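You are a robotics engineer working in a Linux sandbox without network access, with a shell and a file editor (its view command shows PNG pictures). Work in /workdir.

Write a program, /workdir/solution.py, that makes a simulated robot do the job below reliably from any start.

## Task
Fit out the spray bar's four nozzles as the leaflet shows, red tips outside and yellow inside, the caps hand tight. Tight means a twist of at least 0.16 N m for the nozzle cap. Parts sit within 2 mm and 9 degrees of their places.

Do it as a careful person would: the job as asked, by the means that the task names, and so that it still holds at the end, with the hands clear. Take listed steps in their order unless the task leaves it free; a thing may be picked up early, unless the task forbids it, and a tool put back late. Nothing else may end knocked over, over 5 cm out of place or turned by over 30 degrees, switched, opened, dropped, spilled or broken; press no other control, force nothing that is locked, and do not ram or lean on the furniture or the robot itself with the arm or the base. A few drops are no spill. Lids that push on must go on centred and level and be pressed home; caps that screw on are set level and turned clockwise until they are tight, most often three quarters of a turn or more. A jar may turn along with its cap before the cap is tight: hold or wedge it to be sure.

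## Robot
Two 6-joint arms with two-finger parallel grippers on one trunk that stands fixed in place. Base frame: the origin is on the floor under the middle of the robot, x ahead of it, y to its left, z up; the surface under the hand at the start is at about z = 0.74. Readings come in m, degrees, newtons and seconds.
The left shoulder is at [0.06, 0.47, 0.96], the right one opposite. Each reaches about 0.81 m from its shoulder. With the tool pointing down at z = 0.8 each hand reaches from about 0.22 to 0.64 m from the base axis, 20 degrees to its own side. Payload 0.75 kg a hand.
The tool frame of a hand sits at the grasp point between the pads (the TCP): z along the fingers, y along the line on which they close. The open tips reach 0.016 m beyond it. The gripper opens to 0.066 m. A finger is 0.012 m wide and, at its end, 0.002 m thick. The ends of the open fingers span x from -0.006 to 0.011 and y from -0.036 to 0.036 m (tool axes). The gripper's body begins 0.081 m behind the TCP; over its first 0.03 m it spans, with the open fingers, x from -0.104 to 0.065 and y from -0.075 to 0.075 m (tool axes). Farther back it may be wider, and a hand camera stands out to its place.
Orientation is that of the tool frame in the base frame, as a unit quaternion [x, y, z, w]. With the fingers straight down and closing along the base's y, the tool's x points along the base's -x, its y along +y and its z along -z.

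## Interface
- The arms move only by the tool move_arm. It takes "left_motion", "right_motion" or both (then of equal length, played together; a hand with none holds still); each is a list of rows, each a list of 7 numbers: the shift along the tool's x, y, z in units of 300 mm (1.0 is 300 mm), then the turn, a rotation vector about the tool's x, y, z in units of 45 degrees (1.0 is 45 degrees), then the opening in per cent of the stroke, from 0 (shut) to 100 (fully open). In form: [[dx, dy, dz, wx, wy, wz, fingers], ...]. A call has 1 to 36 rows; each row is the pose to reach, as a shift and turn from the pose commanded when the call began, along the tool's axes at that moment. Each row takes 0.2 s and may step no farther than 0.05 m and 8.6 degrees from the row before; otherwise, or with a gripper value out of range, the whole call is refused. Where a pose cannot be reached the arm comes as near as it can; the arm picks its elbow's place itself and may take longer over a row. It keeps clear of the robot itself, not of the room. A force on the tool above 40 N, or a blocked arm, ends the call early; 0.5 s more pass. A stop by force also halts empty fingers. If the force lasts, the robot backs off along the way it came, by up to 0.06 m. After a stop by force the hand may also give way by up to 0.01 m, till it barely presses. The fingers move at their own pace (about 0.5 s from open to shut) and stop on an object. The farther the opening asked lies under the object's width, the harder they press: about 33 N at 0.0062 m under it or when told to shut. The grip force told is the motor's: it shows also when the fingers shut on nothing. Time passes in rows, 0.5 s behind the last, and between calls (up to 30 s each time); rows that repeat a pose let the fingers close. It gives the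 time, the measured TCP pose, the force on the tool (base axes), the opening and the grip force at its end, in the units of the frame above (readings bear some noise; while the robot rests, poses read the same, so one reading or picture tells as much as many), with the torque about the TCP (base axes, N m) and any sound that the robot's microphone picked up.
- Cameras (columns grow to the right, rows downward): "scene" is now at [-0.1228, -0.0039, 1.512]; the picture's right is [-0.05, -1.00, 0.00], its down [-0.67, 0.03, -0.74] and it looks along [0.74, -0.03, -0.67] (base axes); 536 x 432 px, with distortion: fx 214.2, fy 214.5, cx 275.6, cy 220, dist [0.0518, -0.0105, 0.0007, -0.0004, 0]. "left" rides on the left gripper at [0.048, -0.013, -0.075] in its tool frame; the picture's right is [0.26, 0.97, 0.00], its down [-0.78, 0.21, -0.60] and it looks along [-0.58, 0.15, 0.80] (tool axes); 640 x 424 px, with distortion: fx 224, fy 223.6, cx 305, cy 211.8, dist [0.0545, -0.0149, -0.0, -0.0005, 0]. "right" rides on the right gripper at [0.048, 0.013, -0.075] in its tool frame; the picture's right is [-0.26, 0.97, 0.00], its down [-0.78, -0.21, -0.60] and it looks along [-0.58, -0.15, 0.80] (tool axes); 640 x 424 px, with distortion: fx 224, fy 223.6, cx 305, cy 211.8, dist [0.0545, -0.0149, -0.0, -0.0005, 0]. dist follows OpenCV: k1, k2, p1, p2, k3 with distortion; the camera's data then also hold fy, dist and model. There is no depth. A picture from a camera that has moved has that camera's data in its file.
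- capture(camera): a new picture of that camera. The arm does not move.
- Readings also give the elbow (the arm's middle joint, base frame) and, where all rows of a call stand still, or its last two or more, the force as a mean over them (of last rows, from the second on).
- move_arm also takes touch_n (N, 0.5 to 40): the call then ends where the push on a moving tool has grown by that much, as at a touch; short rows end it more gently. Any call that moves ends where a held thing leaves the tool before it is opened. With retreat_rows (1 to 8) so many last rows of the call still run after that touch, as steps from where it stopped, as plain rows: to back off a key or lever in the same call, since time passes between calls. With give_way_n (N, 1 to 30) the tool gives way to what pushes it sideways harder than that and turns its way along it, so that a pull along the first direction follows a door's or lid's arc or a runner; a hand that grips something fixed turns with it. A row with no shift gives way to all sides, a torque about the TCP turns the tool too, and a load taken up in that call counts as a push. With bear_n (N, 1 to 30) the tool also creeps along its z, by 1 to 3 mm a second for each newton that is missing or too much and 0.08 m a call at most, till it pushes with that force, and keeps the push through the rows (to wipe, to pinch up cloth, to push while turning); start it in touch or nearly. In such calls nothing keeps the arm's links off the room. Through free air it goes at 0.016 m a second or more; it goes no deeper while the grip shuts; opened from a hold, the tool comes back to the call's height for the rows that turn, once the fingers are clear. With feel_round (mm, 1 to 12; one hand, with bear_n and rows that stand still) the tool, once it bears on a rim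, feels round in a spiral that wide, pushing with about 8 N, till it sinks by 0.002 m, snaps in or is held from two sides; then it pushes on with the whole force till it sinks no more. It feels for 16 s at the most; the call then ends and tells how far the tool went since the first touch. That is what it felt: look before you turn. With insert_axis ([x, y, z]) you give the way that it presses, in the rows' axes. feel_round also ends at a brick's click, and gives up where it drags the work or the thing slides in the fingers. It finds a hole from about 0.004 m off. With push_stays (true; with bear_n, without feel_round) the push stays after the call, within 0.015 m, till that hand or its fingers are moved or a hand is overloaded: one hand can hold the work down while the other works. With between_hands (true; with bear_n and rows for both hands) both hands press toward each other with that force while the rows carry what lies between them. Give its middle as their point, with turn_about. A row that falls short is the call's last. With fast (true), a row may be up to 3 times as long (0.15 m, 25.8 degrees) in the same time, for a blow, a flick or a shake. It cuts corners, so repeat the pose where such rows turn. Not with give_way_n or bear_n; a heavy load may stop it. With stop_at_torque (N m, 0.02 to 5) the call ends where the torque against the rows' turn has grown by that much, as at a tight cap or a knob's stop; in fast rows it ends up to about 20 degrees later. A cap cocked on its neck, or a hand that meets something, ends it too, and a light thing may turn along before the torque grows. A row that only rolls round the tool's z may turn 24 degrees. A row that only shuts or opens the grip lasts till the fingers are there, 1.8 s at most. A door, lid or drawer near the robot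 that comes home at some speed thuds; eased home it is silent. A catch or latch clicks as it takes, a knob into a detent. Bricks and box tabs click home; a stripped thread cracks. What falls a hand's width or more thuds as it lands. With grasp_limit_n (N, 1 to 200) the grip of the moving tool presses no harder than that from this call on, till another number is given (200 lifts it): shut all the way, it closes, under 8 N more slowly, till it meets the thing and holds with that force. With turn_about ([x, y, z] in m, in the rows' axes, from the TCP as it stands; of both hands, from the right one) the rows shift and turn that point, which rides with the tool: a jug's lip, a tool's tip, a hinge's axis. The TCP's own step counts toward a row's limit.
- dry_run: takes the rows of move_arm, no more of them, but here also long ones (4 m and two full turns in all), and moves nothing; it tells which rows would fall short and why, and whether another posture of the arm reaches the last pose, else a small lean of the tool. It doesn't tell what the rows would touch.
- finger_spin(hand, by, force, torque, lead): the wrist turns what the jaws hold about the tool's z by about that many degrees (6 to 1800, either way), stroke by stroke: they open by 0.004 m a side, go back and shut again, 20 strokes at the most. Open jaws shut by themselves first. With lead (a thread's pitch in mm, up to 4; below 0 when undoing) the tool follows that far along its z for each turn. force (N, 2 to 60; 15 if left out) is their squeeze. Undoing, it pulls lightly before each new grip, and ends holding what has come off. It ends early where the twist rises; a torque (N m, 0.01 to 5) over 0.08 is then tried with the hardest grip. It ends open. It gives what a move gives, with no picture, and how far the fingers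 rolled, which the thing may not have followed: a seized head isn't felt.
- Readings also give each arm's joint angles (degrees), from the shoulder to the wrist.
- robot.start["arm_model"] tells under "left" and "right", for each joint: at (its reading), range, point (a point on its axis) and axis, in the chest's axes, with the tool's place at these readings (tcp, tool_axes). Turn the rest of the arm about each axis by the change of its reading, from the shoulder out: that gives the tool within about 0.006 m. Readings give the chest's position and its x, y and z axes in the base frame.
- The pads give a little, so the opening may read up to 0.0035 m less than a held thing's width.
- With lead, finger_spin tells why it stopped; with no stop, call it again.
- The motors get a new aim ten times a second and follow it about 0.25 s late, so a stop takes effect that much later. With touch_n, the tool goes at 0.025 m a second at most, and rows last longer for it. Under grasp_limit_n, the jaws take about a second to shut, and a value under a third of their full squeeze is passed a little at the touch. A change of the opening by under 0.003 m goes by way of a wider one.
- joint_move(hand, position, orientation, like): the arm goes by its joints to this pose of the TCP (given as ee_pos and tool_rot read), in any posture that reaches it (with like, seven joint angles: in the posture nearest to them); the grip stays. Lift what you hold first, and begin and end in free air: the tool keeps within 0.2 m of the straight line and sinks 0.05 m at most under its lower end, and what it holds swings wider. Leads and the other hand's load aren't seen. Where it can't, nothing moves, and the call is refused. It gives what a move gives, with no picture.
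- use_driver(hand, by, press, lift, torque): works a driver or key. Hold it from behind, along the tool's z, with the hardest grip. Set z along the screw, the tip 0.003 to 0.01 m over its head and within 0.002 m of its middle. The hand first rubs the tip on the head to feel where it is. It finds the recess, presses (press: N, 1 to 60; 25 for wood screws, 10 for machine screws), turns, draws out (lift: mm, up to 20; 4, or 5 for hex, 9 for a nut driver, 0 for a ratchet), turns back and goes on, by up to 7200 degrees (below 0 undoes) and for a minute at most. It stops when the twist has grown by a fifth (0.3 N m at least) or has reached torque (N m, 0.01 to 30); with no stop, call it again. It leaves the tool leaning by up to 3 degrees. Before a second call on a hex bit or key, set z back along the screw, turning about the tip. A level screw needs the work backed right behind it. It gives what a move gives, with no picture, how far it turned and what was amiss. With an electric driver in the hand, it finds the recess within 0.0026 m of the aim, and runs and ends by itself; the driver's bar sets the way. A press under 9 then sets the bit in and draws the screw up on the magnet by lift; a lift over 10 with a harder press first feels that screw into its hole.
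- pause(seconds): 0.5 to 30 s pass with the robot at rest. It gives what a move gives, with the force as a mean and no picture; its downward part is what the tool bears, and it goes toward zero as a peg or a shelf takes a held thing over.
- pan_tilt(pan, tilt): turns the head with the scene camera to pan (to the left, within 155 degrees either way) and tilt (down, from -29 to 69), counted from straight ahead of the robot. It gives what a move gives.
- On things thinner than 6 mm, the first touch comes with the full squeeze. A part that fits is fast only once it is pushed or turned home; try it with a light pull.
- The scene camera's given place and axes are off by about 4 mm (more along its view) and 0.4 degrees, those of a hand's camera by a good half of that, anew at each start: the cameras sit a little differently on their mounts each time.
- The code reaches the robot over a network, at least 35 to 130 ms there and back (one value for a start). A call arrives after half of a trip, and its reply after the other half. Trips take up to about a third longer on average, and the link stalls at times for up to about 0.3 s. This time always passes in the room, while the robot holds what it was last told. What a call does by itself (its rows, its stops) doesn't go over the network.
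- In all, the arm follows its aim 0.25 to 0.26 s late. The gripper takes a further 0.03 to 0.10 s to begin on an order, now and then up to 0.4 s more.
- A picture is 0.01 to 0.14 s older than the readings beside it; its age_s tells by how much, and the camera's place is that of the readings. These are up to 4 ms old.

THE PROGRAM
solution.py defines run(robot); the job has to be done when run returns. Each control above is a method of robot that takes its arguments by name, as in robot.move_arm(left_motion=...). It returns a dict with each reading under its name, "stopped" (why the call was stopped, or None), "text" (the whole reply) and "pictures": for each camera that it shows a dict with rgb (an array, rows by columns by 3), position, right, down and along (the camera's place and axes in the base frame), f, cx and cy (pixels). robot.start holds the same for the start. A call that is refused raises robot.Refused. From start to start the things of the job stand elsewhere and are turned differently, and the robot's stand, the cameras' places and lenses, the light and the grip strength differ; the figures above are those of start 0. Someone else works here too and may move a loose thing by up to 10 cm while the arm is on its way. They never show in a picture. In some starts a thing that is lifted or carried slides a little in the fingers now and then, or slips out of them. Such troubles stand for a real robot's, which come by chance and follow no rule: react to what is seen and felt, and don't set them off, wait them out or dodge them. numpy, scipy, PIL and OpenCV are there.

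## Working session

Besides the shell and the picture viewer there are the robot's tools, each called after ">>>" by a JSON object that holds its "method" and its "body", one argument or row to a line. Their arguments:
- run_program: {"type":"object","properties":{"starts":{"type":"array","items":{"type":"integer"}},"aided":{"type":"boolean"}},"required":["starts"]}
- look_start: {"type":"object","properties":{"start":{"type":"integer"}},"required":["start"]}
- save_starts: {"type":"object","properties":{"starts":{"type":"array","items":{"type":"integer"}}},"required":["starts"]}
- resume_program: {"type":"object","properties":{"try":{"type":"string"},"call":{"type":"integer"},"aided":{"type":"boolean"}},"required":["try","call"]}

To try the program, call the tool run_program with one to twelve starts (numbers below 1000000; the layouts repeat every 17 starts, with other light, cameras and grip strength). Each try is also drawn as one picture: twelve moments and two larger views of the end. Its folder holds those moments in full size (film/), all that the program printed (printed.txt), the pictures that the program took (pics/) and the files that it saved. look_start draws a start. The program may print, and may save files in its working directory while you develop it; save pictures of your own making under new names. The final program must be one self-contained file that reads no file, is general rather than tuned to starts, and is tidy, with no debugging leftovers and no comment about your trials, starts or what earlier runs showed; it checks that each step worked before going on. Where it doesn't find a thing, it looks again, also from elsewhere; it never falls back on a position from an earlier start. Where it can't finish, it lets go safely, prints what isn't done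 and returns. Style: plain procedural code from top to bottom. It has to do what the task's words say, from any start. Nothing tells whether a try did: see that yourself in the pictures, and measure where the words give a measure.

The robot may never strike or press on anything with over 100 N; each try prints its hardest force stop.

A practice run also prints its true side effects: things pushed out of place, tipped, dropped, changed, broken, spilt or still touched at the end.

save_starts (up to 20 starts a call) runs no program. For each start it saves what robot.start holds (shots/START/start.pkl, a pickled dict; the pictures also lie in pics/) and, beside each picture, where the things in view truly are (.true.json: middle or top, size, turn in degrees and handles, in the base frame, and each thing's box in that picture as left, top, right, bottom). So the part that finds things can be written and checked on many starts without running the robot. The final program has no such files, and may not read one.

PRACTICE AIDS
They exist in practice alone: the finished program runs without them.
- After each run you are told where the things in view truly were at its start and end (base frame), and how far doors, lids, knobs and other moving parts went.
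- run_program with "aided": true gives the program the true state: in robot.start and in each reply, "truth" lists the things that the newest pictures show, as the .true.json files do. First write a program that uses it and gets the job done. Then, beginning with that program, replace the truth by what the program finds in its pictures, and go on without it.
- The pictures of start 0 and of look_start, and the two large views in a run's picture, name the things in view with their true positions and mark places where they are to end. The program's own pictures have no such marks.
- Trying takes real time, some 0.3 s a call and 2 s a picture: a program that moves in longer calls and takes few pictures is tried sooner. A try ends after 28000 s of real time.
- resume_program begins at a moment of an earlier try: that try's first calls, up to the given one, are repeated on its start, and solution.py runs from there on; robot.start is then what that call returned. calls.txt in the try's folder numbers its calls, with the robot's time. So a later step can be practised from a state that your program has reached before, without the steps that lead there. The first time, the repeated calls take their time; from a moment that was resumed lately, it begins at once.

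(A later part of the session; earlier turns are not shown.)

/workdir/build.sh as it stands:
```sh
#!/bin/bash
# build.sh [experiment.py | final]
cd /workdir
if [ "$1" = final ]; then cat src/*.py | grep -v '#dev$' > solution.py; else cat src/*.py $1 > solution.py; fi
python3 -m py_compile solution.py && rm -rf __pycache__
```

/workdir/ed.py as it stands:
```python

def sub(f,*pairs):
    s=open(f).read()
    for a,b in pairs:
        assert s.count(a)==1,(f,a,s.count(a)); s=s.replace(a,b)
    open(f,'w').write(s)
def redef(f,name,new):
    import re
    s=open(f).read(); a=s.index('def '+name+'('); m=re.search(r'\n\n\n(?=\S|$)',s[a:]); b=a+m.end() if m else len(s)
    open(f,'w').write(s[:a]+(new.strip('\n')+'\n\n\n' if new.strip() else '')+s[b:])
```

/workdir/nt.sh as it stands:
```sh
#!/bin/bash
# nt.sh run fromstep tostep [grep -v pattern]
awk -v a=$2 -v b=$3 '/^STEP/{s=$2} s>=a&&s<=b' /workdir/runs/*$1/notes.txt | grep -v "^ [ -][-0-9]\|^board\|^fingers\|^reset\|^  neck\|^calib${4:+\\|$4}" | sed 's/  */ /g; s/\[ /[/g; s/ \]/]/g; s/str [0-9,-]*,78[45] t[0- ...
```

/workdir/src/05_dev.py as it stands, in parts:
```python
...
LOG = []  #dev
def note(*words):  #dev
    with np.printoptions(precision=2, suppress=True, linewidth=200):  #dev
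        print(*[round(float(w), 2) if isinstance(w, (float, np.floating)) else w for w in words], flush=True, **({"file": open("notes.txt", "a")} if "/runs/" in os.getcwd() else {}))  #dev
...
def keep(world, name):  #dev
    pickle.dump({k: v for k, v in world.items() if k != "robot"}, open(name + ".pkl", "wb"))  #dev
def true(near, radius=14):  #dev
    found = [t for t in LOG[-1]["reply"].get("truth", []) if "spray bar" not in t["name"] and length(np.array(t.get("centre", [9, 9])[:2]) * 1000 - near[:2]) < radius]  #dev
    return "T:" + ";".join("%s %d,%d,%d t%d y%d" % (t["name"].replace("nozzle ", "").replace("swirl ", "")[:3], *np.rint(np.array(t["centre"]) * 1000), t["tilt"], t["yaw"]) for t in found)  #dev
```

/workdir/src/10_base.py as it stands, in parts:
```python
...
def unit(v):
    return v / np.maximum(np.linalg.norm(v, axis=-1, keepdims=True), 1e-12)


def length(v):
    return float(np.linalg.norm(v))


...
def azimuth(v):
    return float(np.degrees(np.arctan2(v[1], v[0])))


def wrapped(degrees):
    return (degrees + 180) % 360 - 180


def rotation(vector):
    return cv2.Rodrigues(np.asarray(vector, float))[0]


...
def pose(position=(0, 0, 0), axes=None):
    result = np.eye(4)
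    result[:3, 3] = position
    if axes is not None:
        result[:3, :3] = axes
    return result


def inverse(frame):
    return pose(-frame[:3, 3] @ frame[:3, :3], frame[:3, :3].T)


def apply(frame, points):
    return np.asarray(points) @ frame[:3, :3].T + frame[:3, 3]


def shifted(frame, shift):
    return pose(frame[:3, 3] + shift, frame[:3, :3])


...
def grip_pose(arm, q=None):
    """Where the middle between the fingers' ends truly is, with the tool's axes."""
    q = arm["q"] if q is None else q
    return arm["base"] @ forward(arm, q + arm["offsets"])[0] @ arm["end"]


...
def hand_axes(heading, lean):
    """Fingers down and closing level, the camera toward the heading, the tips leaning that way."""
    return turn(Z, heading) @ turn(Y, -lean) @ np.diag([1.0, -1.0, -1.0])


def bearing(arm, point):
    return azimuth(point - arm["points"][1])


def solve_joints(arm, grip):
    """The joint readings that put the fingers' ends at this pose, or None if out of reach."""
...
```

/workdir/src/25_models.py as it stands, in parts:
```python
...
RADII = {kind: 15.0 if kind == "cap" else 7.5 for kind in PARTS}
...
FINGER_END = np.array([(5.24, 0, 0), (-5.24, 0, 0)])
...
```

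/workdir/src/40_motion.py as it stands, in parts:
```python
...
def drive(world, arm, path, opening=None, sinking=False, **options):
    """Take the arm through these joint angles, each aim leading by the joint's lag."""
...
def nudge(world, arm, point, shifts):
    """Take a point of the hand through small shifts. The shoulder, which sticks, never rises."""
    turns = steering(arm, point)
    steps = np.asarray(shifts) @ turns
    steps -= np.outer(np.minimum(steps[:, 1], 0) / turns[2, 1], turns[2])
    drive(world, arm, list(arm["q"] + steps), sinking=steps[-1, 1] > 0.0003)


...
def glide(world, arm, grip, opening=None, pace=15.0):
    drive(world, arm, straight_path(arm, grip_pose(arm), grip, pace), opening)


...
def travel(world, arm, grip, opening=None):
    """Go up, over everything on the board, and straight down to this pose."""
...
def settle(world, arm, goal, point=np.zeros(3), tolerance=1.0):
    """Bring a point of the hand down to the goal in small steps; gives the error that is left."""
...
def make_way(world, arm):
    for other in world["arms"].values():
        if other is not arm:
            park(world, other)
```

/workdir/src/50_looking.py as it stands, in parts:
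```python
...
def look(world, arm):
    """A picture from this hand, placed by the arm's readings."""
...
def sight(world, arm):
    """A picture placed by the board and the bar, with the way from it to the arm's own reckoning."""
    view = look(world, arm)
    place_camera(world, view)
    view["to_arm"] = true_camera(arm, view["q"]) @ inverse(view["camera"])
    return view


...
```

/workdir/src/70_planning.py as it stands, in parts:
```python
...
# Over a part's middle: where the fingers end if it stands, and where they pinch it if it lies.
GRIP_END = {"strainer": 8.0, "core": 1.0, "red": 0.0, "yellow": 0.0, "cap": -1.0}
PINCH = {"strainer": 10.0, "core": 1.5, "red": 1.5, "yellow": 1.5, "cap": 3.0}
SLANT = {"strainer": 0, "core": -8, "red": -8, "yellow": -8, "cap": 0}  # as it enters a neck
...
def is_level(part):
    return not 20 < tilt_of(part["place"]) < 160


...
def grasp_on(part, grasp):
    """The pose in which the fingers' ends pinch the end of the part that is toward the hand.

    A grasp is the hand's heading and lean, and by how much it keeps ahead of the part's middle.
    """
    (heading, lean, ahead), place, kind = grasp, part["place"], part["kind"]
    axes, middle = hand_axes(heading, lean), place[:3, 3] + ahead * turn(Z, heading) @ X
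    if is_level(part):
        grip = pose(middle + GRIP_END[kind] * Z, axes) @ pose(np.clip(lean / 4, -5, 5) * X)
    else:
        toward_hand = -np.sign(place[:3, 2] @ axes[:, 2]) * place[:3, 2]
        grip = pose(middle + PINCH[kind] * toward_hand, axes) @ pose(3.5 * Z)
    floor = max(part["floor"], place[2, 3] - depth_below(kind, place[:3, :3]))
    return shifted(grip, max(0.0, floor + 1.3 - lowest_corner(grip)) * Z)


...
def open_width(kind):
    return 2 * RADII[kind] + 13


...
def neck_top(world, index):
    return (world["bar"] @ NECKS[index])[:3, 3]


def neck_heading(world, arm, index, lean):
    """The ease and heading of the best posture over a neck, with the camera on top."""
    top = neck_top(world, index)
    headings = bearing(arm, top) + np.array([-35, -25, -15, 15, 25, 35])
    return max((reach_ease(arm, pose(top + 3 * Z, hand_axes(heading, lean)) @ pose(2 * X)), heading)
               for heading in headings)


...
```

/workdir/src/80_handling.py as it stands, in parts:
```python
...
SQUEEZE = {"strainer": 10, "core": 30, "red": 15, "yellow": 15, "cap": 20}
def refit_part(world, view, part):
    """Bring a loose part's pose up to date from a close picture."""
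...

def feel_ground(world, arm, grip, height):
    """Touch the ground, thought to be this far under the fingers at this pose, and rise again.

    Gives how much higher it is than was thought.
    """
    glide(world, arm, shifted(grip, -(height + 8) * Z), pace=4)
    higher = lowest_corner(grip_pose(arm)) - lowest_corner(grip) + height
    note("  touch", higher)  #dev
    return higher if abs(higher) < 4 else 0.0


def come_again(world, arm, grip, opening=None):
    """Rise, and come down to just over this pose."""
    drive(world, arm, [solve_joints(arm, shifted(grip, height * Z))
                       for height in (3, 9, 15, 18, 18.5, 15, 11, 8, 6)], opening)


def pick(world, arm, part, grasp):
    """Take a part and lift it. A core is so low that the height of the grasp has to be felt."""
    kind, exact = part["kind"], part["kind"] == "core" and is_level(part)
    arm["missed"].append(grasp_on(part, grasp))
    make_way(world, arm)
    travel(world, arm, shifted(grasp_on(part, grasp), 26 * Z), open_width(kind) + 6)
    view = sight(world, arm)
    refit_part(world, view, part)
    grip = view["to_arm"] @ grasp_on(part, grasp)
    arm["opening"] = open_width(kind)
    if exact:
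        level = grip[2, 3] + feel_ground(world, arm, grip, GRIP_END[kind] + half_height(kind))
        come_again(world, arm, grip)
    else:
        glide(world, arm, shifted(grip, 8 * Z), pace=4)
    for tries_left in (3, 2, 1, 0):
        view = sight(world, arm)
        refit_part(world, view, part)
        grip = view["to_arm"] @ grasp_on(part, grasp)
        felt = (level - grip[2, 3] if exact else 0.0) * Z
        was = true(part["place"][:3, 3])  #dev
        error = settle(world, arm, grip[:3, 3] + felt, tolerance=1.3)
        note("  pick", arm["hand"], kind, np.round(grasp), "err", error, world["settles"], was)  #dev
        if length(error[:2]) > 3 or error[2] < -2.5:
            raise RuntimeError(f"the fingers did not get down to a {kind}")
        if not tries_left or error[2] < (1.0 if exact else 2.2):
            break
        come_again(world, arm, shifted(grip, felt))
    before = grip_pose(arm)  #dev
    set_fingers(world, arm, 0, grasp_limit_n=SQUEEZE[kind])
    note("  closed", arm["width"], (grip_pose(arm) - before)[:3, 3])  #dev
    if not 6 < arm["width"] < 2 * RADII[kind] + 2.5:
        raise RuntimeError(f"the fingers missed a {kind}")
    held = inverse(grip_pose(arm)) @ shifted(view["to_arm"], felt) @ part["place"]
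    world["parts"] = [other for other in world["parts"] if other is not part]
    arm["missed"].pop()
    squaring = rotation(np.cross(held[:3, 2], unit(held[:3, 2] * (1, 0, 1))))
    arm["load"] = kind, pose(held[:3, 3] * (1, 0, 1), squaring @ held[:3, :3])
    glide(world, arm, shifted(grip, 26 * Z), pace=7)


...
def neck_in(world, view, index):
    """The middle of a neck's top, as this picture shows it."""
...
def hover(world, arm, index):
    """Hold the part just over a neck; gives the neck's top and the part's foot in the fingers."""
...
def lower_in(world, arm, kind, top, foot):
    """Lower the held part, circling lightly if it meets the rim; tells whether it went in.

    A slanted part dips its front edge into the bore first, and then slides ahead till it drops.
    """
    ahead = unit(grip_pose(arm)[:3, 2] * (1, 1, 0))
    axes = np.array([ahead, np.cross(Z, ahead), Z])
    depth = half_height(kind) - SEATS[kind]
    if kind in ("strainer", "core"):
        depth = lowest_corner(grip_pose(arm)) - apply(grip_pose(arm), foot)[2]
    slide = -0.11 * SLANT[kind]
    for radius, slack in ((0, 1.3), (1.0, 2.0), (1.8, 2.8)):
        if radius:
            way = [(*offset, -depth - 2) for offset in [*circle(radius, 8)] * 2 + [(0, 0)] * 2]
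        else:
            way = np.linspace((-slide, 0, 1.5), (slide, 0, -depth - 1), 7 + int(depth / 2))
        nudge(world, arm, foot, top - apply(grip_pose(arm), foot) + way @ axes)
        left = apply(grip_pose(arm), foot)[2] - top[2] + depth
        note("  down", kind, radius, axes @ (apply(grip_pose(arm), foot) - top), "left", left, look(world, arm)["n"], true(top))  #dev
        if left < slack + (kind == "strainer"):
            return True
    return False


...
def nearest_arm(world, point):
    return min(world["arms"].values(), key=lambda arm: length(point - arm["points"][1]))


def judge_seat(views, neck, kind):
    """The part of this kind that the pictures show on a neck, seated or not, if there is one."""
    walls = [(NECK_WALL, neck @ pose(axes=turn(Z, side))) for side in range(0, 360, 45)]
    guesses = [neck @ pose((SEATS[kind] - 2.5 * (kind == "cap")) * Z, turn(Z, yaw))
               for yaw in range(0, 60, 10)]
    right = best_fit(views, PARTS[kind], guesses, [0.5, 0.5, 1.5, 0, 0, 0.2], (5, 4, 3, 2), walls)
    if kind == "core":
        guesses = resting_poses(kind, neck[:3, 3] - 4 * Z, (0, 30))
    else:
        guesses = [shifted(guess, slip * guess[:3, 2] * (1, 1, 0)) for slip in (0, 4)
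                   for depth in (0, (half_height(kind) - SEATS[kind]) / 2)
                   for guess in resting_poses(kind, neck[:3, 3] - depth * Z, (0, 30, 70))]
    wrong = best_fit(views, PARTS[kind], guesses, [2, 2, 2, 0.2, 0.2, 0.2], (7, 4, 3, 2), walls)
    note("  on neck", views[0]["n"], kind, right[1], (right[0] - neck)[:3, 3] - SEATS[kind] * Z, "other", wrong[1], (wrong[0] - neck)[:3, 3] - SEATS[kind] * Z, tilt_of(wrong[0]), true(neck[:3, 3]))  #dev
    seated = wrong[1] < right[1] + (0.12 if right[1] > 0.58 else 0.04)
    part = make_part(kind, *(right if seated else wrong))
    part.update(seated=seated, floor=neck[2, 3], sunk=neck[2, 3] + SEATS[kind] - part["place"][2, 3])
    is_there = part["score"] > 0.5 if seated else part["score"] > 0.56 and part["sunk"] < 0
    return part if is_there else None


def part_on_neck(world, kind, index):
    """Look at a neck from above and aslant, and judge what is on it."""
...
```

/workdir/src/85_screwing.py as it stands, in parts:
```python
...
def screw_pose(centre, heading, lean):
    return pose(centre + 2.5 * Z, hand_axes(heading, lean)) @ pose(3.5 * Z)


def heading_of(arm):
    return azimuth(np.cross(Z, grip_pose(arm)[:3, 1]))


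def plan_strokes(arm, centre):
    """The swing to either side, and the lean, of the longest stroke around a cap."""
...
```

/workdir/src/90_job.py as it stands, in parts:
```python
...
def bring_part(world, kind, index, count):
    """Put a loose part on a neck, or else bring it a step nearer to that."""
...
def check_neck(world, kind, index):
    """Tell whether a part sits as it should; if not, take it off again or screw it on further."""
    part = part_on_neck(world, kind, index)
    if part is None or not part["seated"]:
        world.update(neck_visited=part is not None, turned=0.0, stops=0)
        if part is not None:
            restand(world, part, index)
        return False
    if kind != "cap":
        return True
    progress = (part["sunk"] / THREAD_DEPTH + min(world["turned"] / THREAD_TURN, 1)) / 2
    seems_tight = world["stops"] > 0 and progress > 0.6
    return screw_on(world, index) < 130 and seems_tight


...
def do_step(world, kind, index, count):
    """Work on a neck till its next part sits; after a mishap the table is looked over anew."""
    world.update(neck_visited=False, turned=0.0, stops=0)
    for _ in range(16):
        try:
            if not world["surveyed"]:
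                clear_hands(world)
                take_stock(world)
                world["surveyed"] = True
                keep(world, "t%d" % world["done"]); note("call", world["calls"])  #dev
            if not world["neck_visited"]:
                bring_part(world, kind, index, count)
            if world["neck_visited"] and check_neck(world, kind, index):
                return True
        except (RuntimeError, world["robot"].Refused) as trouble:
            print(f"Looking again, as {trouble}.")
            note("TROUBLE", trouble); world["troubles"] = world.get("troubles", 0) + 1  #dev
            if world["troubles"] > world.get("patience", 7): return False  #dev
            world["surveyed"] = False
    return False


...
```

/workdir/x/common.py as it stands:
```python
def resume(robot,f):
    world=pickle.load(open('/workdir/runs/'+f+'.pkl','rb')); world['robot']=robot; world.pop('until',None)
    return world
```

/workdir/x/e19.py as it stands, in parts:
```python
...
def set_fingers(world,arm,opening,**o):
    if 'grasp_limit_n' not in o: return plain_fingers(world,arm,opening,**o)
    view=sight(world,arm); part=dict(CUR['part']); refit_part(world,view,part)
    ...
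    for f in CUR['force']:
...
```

```bash
cd /workdir
grep -A1 "pick .* core .*cor [-0-9]*,[-0-9]*,8[01][0-9] " runs/02[89]_*/notes.txt runs/031_*/notes.txt | grep -v "^--" | sed 's/  */ /g; s/runs.//; s/notes.txt.//; s/str [^;]*;//; s/;str.*//' | grep -B1 "closed\|HIND" | grep -v "^--" | paste - - | sed 's/\t[^ ]*//' | cut -c1-140; grep -B4 "passed its limit" runs/032_start55/notes.txt | head -5 | cut -c1-150; cat x/e17.py; ./nt.sh 031_start53 7 7 "refit\|top\|touch"
```

```text
028_start40/ pick left core [ 0 30 0] err [ 1.02 -0.71 -0.49] 1 T:cor 530,95,809 t28 y-133 closed 13.8 [ 0.18 -1.08 -0.63]
028_start49/ pick left core [125. -15. 0.] err [-0.77 0.1 0.38] 2 T:cor 530,95,809 t26 y68 closed 21.4 [-0.41 -0.18 -2.03]
029_start35/ pick left core [268. 22. 0.] err [-0.17 -0.14 -0.45] 2 T:cor 530,95,809 t33 y-133 closed 13.1 [ 0.69 1.24 -1.32]
029_start35/ pick left core [-59. 22. 0.] err [ 1.23 -0.4 -0.58] 1 T:cor 530,95,806 t30 y-124 closed 0.0 [ 1.3 -1.4 0.08]
029_start35/ pick right core [406. 22. 0.] err [0.3 0.3 0.14] 2 T:cor 531,-175,804 t56 y145 closed 0.4 [-0.62 1.24 -0.2 ]
029_start35/ pick right core [308. 40. -3.] err [ 0.94 -0.9 1.12] 1 T:cor 530,-175,803 t46 y142 closed 2.7 [-2.23 3.47 -0.17]
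029_start35/ pick right core [363. 22. 0.] err [ 0.48 -0.1 -0.57] 3 T:cor 530,-175,803 t45 y140 closed 0.0 [-0.23 -0.12 -0.5 ]
029_start36/ pick left core [17. 22. -3.] err [ 0.1 0.42 -0.89] 2 T:cor 580,145,809 t26 y-168 stopped in row 1 (left hand): the held thing l
029_start45/ pick left core [-44. 8. 0.] err [ 0.79 -0.6 0.05] 1 T:cor 580,195,809 t52 y-124 closed 13.8 [ 1.2 -0.14 -0.28]
029_start46/ pick left core [280. 40. 0.] err [ 0.33 -0.96 0.75] 2 T:cor 480,-35,809 t26 y163 closed 0.0 [-1.46 -1.08 -0.03]
031_start51/ pick left core [135. -28. 0.] err [-0.47 0.34 -0.29] 2 T:cor 530,65,805 t35 y49 closed 0.0 [-0.22 -1.74 1.7 ]
031_start51/ pick left core [ 3. 22. 0.] err [-0.15 -0.19 -0.79] 1 T:cor 530,65,804 t34 y46 closed 0.0 [-1.7 -1.24 0.01]
031_start51/ pick left core [283. 22. 0.] err [ 0.76 -0.73 0.7 ] 2 T:cor 530,64,803 t36 y42 closed 0.0 [ 1.09 1.09 -0.17]
031_start51/ pick left core [-57. 22. 0.] err [-0.15 -0.22 -0.33] 4 T:cor 530,65,803 t36 y41 closed 0.0 [-1.55 -2.19 -0.01]
  closed 13.6 [ 0.   0.  -0.1]
  in hand 168 0.84 [-0.01  0.02 -0.82] turn -0.21 T:cor 354,404,769 t1 y-118
RES 1 30 1.0 1.0 167 0.6 0.35 2.62 27.04 [13.6, 1] T:cor 356,405,744 t0 y-118
  refit 170 0.81 [3.25 1.55 0.  ]
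HINDRANCE stopped in row 11 (left hand): the force on the tool passed its limit at 40 N (the readings are from after the stop); the commanded pose is 
EXTRA={"until":12,"patience":7}
_insert=insert
def insert(world,arm,index):
    rng=np.random.default_rng(int(world['board'][1,3]*1000)%100000+world['done'])
    if 'faults' not in world: world['faults']={int(rng.integers(0,4)),int(rng.integers(4,6)),int(rng.integers(6,8)),int(rng.integers(8,12))}
    if world['done'] not in world['faults']: return _insert(world,arm,index)
    world['faults'].remove(world['done']); kind=arm['load'][0]; wedge=world['done'] in (4,5)
    if wedge: SLANT['core']=-28
    top,foot=hover(world,arm,index); SLANT['core']=-8
    if top is None: return False
    above=shifted(grip_pose(arm),8*Z)
    if wedge: settle(world,arm,top+0.5*Z,arm['load'][1][:3,3],0.6); off=0
    else:
        off=rng.uniform(2,9); settle(world,arm,top+2*Z+turn(Z,rng.uniform(0,360))@X*off,foot,1)
    set_fingers(world,arm,arm['width']+25); arm['load']=None
    note('  FAULT',kind,off,look(world,arm)['n'],true(top,60))
    glide(world,arm,above,45,pace=5)
    return True
STEP 7 core 3 call 306 time 567.8
 direct 12.0
 pick right core [105 32 0] err [0.5 1.0 -0.3] 1 T:cor 437,-20,758 t0
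 closed 13.5 [1.4 1.2 0.2]
 in hand 104 0.7 [1.4 -0.0 -0.1] turn 1.7 T:cor 582,-124,828 t8
 in hand 105 0.7 [0.0 -0.0 1.1] turn 0.6 T:cor 579,-126,820 t9
 down core 0 [0.3 -0.6 -3.3] left 2.1 106 T:cor 581,-124,807 t10
 down core 1.0 [0.8 -1.6 -3.4] left 2.0 107 T:cor 582,-124,808 t11
 down core 1.8 [1.1 -1.7 -3.2] left 2.1 108 T:cor 582,-124,808 t10
 open 109 T:cor 580,-125,800 t0
 on neck 110 core 0.7 [-0.0 0.0 0.5] other 0.6 [0.1 0.3 9.3] 9.9 T:cor 580,-125,800 t0
```

```bash
cd /workdir && cat > p1.py <<'E'
from ed import *
f='src/80_handling.py'
redef(f,'feel_ground','')
redef(f,'come_again','''
def come_again(world, arm, grip):
    """Rise, and come down to just over this pose."""
    drive(world, arm, [solve_joints(arm, shifted(grip, height * Z))
                       for height in (3, 9, 15, 18, 18.5, 15, 11, 8, 6)])
''')
redef(f,'pick','''
def pick(world, arm, part, grasp):
    """Take a part and lift it. A core is so low that the height of the grasp has to be exact."""
    kind, leeway = part["kind"], 1.1 if part["kind"] == "core" else 2.2
    arm["missed"].append(grasp_on(part, grasp))
    make_way(world, arm)
    travel(world, arm, shifted(grasp_on(part, grasp), 26 * Z), open_width(kind) + 6)
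    view = sight(world, arm)
    refit_part(world, view, part)
    glide(world, arm, shifted(view["to_arm"] @ grasp_on(part, grasp), 8 * Z), open_width(kind), 4)
    for _ in range(5):
        view = sight(world, arm)
        refit_part(world, view, part)
        grip = view["to_arm"] @ grasp_on(part, grasp)
        was = true(part["place"][:3, 3])  #dev
        error = settle(world, arm, grip[:3, 3], tolerance=1.3)
        note("  pick", arm["hand"], kind, np.round(grasp), "err", error, world["settles"], was)  #dev
        if length(error[:2]) < leeway + 0.7 and abs(error[2]) < leeway:
            break
        come_again(world, arm, grip)
        leeway += 0.1
    else:
        raise RuntimeError(f"the fingers did not get down to a {kind}")
    set_fingers(world, arm, 0, grasp_limit_n=SQUEEZE[kind] if is_level(part) else 12)
    note("  closed", arm["width"])  #dev
    if not 6 < arm["width"] < 2 * RADII[kind] + 2.5:
        raise RuntimeError(f"the fingers missed a {kind}")
    held = inverse(grip_pose(arm)) @ view["to_arm"] @ part["place"]
    world["parts"] = [other for other in world["parts"] if other is not part]
    arm["missed"].pop()
    squaring = rotation(np.cross(held[:3, 2], unit(held[:3, 2] * (1, 0, 1))))
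    arm["load"] = kind, pose(held[:3, 3] * (1, 0, 1), squaring @ held[:3, :3])
    glide(world, arm, shifted(grip, 26 * Z), pace=7)
''')
sub(f,('((0, 1.3), (1.0, 2.0), (1.8, 2.8))','((0, 1.8), (1.0, 2.3), (1.8, 2.8))'),
('''def judge_seat(''','''def press_level(world, part, index):
    """Free a core that is wedged in a neck: press its high side down with the shut fingers."""
    arm, corner = nearest_arm(world, neck_top(world, index)), FINGER_END[1]
    axes = hand_axes(neck_heading(world, arm, index, 28)[1], 28)
    travel(world, arm, pose(neck_top(world, index) + 26 * Z - axes @ corner, axes), 40)
    view = sight(world, arm)
    spot = apply(view["to_arm"], neck_in(world, view, index))
    spot -= 3.5 * unit(part["place"][:3, 2] * (1, 1, 0))
    set_fingers(world, arm, 0, grasp_limit_n=10)
    settle(world, arm, spot + 11 * Z, corner)
    nudge(world, arm, corner, spot - apply(grip_pose(arm), corner) + np.outer(range(9, -6, -1), Z))
    note("  press", apply(grip_pose(arm), corner) - spot, LOG[-1]["reply"][arm["hand"] + "_wrist_force"], azimuth(part["place"][:3, 2]), look(world, arm)["n"], true(spot))  #dev
    glide(world, arm, shifted(grip_pose(arm), 22 * Z), pace=4)


def judge_seat('''))
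sub('src/70_planning.py',('"core": 1.0, "red": 0.0','"core": 1.1, "red": 0.0'),('np.clip(lean / 4, -5, 5)','np.clip(lean / 4, -5.4, 5.4)'))
sub('src/90_job.py',('''    part = part_on_neck(world, kind, index)
    if part is None or''','''    part = part_on_neck(world, kind, index)
    if kind == "core" and part is not None:
        world["doubts"] += 1
        if world["doubts"] % 4 and not part["seated"] or world["doubts"] == 1 and part["score"] < 0.66:
            press_level(world, part, index)
            return False
    if part is None or'''),('world.update(neck_visited=False, turned=0.0, stops=0)','world.update(neck_visited=False, turned=0.0, stops=0, doubts=0)'))
E
python3 p1.py; cat > x/e20.py <<'E'
EXTRA={"until":8,"patience":6}
_insert=insert
def insert(world,arm,index):
    rng=np.random.default_rng(int(world['board'][1,3]*1000)%100000+world['done'])
    if 'faults' not in world: world['faults']={5,6,7}
    if world['done'] not in world['faults']: return _insert(world,arm,index)
    world['faults'].remove(world['done']); kind=arm['load'][0]
    top=None
    for slant in (-24,22):
        SLANT['core']=slant
        try:
            if top is None: top,foot=hover(world,arm,index)
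        finally: SLANT['core']=-8
    if top is None: return _insert(world,arm,index)
    above=shifted(grip_pose(arm),8*Z)
    settle(world,arm,top+rng.uniform(-3,1)*Z,arm['load'][1][:3,3],0.6)
    set_fingers(world,arm,arm['width']+10); arm['load']=None
    note('  FAULT',kind,look(world,arm)['n'],true(top,60))
    glide(world,arm,above,45,pace=5)
    return True
E
./build.sh "x/common.py x/e20.py"; ./nt.sh 031_start52 12 12 "refit\|top\|in hand" | cut -c1-130 | tail -22
```

```text
STEP 12 cap 0 call 410 time 716.5
 direct 12.0
 pick left cap [345 32 0] err [0.7 -0.1 0.4] 2 T:cap 386,-59,763 t0
 closed 29.9 [0.0 -0.0 -0.2]
 down cap 0 [0.2 -0.6 -9.3] left 0.6 134 T:red 530,96,811 t0;cap 530,95,808 t0
 open 135 T:red 530,96,811 t0;cap 530,95,808 t0
 on neck 136 cap 0.6 [0.2 -0.3 -0.1] other 0.6 [0.5 -0.6 0.8] 2.4 T:red 530,96,811 t0;cap 530,95,808 t0
 stroke left 60 -25 119 [-2.8 -0.7 -0.4] [0.9 1.9 -1.0] 29.9 0.0 [-6.4, 3.1, 1.8] 27.1
 stroke left 60 -25 238 [-2.2 -1.2 -0.6] [0.7 1.6 -1.1] 29.9 0.0 [-6.9, 3.7, 0.8] 26.6
 stroke left 60 -25 358 [-2.3 -0.8 -0.2] [1.1 1.2 -0.8] 29.6 0.1 [-6.9, 3.7, 0.8] 26.9
 stroke left 60 -25 477 [-1.6 -0.7 -0.2] [0.9 1.4 -0.7] 29.6 0.0 [-6.5, 3.5, 1.0] 26.6
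 stroke left 60 -25 597 [-1.7 -0.5 0.1] [0.7 1.6 -0.4] 29.4 0.1 [-6.5, 3.6, -0.8] 26.5
 stroke left 60 -25 716 [-1.9 -0.5 -0.1] [0.7 0.7 -0.7] 29.1 0.0 [-5.5, 3.6, 0.7] 27.0
 stroke left 60 -25 836 [-2.3 -1.0 -0.1] [0.7 1.8 -0.9] 29.1 0.0 [-6.5, 2.6, 0.2] 27.5
 stroke left 60 -25 955 [-1.9 -0.7 -0.0] [0.6 1.5 -0.5] 29.4 0.0 [-7.3, 4.2, 0.7] 27.0
 stroke left 60 -25 1074 [-1.9 -0.8 0.7] [1.4 1.8 0.2] 29.1 0.0 [-7.1, 4.9, 1.1] 27.3
 stroke left 60 -25 1151 [-1.5 -0.6 0.6] [1.4 0.4 0.1] 29.4 -0.0 [3.6, -2.5, 4.3] 27.2
 on neck 139 cap 0.5 [0.3 -0.2 -3.8] other 0.6 [0.8 -0.5 -3.8] 1.0 T:red 530,96,811 t0;cap 530,95,803 t0
 stroke left 60 -25 1166 [-0.7 -0.8 0.1] [-1.3 0.0 1.1] 29.4 -0.2 [-4.0, 4.9, -0.2] 26.9
```

```bash
cd /workdir && for k in strainer core red yellow cap; do echo -n "$k: "; grep -h "on neck [0-9]* $k" runs/031_*/notes.txt | sed 's/\[[^]]*\]//g' | awk '{print $5"/"$7}' | sort -n | head -9 | tr '\n' ' '; echo; done; for r in 51 52 53 55 56 57 66; do awk '/stroke/{gsub(/\[[^]]*\]/,""); a=b; b=$5" tq"$7" w"$6" F"$8} /^STEP/{if(b)printf "%s > %s | ", a, b; a=b=""} END{print a" > "b}' runs/031_start$r/notes.txt; done; grep -h "HINDR.*torque" runs/031_start52/notes.txt | head -2 | cut -c1-250
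```

```text
strainer: 0.4/0.83 0.67/0.34 0.68/0.46 0.69/0.35 0.7/0.41 0.7/0.41 0.7/0.46 0.71/0.39 0.71/0.4 
core: 0.31/0.2 0.55/0.66 0.55/0.69 0.56/0.66 0.59/0.65 0.6/0.74 0.63/0.68 0.64/0.67 0.65/0.65 
red: 0.71/0.73 0.72/0.74 0.74/0.76 0.78/0.7 0.78/0.78 0.79/0.75 0.8/0.78 0.8/0.78 0.81/0.74 
yellow: 0.78/0.79 0.83/0.79 0.83/0.83 0.83/0.83 0.84/0.89 0.85/0.81 0.85/0.85 0.85/0.88 0.86/0.85 
cap: 0.2/0.43 0.25/0.42 0.25/0.42 0.25/0.44 0.32/0.39 0.52/0.48 0.55/0.53 0.55/0.7 0.56/0.6 
1167 tq-0.3 w29.5 F24.7 > 1169 tq-0.27 w29.5 F25.4 | 1081 tq-0.33 w29.5 F25.0 > 1093 tq-0.25 w29.3 F24.7 | 1180 tq-0.27 w29.5 F24.9 > 1190 tq-0.22 w29.3 F25.1 | 1095 tq-0.26 w29.5 F25.0 > 1097 tq-0.33 w29.5 F24.6
1151 tq-0.09 w29.4 F27.2 > 1166 tq-0.24 w29.4 F26.9 | 1095 tq-0.19 w29.4 F26.8 > 1115 tq-0.32 w29.4 F25.8 | 1079 tq-0.24 w29.4 F27.2 > 1080 tq-0.26 w29.4 F26.6 | 1168 tq-0.3 w29.4 F26.7 > 1169 tq-0.15 w29.4 F27.0
1163 tq-0.19 w29.5 F22.4 > 1189 tq-0.22 w29.6 F22.2 | 1107 tq-0.16 w29.5 F21.4 > 1118 tq-0.14 w29.3 F22.2 | 1074 tq-0.19 w29.5 F22.3 > 1097 tq-0.16 w29.5 F21.8 | 1197 tq0.41 w29.5 F22.0 > 1199 tq-0.17 w29.5 F22.6
1090 tq-0.21 w29.3 F23.9 > 1104 tq-0.33 w29.3 F24.2 | 1101 tq-0.14 w29.3 F23.8 > 1103 tq-0.2 w29.9 F24.1 | 1104 tq-0.31 w29.6 F24.6 > 1186 tq-0.3 w29.6 F23.8 | 1112 tq-0.07 w29.6 F23.8 > 1120 tq-0.28 w29.3 F24.4
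1071 tq-0.22 w29.7 F23.3 > 1099 tq-0.21 w29.4 F26.9 | 1079 tq-0.2 w29.4 F24.6 > 1090 tq-0.35 w29.1 F27.9 | 1094 tq-0.31 w29.4 F21.1 > 1110 tq-0.04 w29.4 F27.6 | 1071 tq-0.32 w29.7 F23.7 > 1074 tq-0.35 w30.0 F28.0
1085 tq-0.12 w29.8 F20.7 > 1092 tq-0.21 w29.5 F21.0 | 1143 tq-0.19 w29.5 F21.4 > 1149 tq-0.15 w29.5 F20.9 | 1102 tq-0.19 w29.4 F21.4 > 1125 tq-0.19 w29.4 F20.2 | 1251 tq-0.08 w29.5 F21.6 > 1366 tq-0.11 w29.5 F20.9
1132 tq-0.1 w29.4 F23.2 > 1134 tq-0.31 w29.7 F32.6 | 1197 tq-0.1 w29.7 F23.6 > 1199 tq-0.36 w29.4 F32.7 | 1090 tq-0.29 w29.4 F22.6 > 1108 tq-0.32 w29.2 F31.0 | 1101 tq-0.18 w29.4 F21.8 > 1104 tq-0.39 w29.7 F32.8
HINDRANCE stopped in row 18 (left hand): the torque grew by the amount asked; the commanded pose is now the measured one None
HINDRANCE stopped in row 4 (left hand): the torque grew by the amount asked; the commanded pose is now the measured one None
```

```bash
cd /workdir && for r in 51 52 53 55 56 57 66; do echo -n "$r: "; grep "on neck [0-9]* cap\|^STEP 1[2-5]" runs/031_start$r/notes.txt | sed 's/^STEP.*/|/; s/.*on neck [0-9]* cap \([0-9.]*\) .*other \([0-9.]*\) .*T:\(.*\)/\1\/\2 \3/; s/\(red\|yel\|cor\|str\) [^;]*;\?//g; s/cap [-0-9]*,[-0-9]*,//' | tr '\n' ' '; echo; done
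```

```text
51: | 0.79/0.77 808 t0 y-171 0.72/0.69 803 t0 y112 | 0.72/0.72 808 t0 y1 0.67/0.57 803 t0 y5 | 0.55/0.53 808 t0 y-160 0.57/0.59 803 t0 y114 | 0.67/0.67 808 t0 y-73 0.65/0.67 803 t0 y-73 
52: | 0.6/0.63 808 t0 y143 0.56/0.6 803 t0 y83 | 0.61/0.6 808 t0 y162 0.62/0.62 803 t0 y147 | 0.68/0.68 808 t0 y33 0.69/0.58 803 t0 y27 | 0.67/0.67 808 t0 y66 0.65/0.63 803 t0 y-11 
53: | 0.55/0.7 811 t14 y-167 0.25/0.42  0.32/0.39  0.74/0.75 808 t0 y5 0.61/0.64 803 t0 y-10 | 0.69/0.69 808 t0 y142 0.61/0.63 803 t0 y126 | 0.62/0.62 808 t0 y-175 0.58/0.6 803 t0 y-176 | 0.71/0.72 808 t0 y-150 0.66/0.68 803 t0 y-160 
55: | 0.64/0.65 808 t0 y-92 0.57/0.59 803 t0 y-91 | 0.67/0.71 808 t0 y27 0.65/0.57 803 t0 y13 | 0.63/0.62 808 t0 y-174 0.65/0.52 803 t0 y169 | 0.78/0.76 808 t0 y-130 0.74/0.76 803 t0 y-161 
56: | 0.66/0.66 808 t0 y-102 0.59/0.63 803 t0 y-97 | 0.63/0.62 808 t0 y66 0.58/0.57 803 t0 y66 | 0.2/0.43  0.25/0.42  0.62/0.6 808 t0 y-19 0.52/0.48 803 t0 y-18 | 0.7/0.7 808 t0 y27 0.68/0.63 803 t0 y27 
57: | 0.78/0.79 808 t0 y62 0.75/0.73 803 t0 y62 | 0.63/0.66 808 t0 y87 0.6/0.6 803 t0 y43 | 0.69/0.69 808 t0 y18 0.66/0.47 803 t0 y3 | 0.77/0.76 808 t0 y-123 0.71/0.72 803 t0 y-124 
66: | 0.76/0.76 808 t0 y131 0.72/0.61 803 t0 y73 | 0.65/0.67 808 t0 y166 0.62/0.6 803 t0 y136 | 0.71/0.7 808 t0 y-127 0.69/0.53 803 t0 y-138 | 0.25/0.44  0.68/0.66 808 t0 y-124 0.63/0.61 803 t0 y-124 
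```

```bash
cd /workdir && cat >> x/e20.py <<'E'
_work=work
def work(world):
    _work(world); index=0
    world.update(neck_visited=False, turned=0.0, stops=0, doubts=0)
    for _ in range(5):
        if not world['neck_visited']: bring_part(world,'cap',index,4)
        if world['neck_visited']: check_neck(world,'cap',index)
        if world['stops'] and world['turned']>1000: break
    note('STEP 20 probe call',world['calls']); keep(world,'s20')
    top=neck_top(world,index)
    arm=max(world["arms"].values(),key=lambda arm:(plan_strokes(arm,top),arm is nearest_arm(world,top)))
    (swing,lean),middle=plan_strokes(arm,top),bearing(arm,top)+180
    travel(world,arm,screw_pose(top+21*Z,middle,lean),50); view=sight(world,arm)
    centre=apply(view["to_arm"],neck_in(world,view,index))-6*Z
    glide(world,arm,screw_pose(centre,middle,lean),46,pace=5)
    def yaw():
        look(world,arm); T=[t for t in LOG[-1]['reply']['truth'] if 'cap' in t['name'] and t['centre'][2]>.79]
        return T[0]['yaw'] if T else 999
    def path(a,b): return [solve_joints(arm,screw_pose(centre,middle+s,lean)) for s in np.linspace(a,b,int(abs(a-b)/4)+2)[1:]]
    def twist(F,deg):
        y=yaw(); a=deg/2+5
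        drive(world,arm,path(wrapped(heading_of(arm)-middle),a+np.sign(deg)*4)+path(a+np.sign(deg)*4,a)); set_fingers(world,arm,0,grasp_limit_n=F); y1=yaw()
        drive(world,arm,path(a,a-deg)); r=LOG[-1]['reply']; y2=yaw()
        if deg>0: drive(world,arm,path(a-deg,a-deg-16),46)
        else: set_fingers(world,arm,46)
        y3=yaw(); note('TW',F,deg,'yaw',y,y1,y2,y3,'tq',r[arm['hand']+'_ft_torque'][2],r[arm['hand']+'_grasp_force'],r.get('sound',''))
        return wrapped(y3-y)
    for rep in range(2):
        twist(25,45); twist(25,45)
        for F in (2,5,9,14,20,25):
            if twist(F,-8)>1: break
        for F in (2,5,9,14,20):
            if twist(F,-8)>1: break
        twist(20,-40)
        for F in (2,2,4,7,11,16): twist(F,40)
        for F in (2,5,9,14,20,25):
            if twist(F,-8)>1: break
E
./build.sh "x/common.py x/e20.py"
```

```text
(no output)
```

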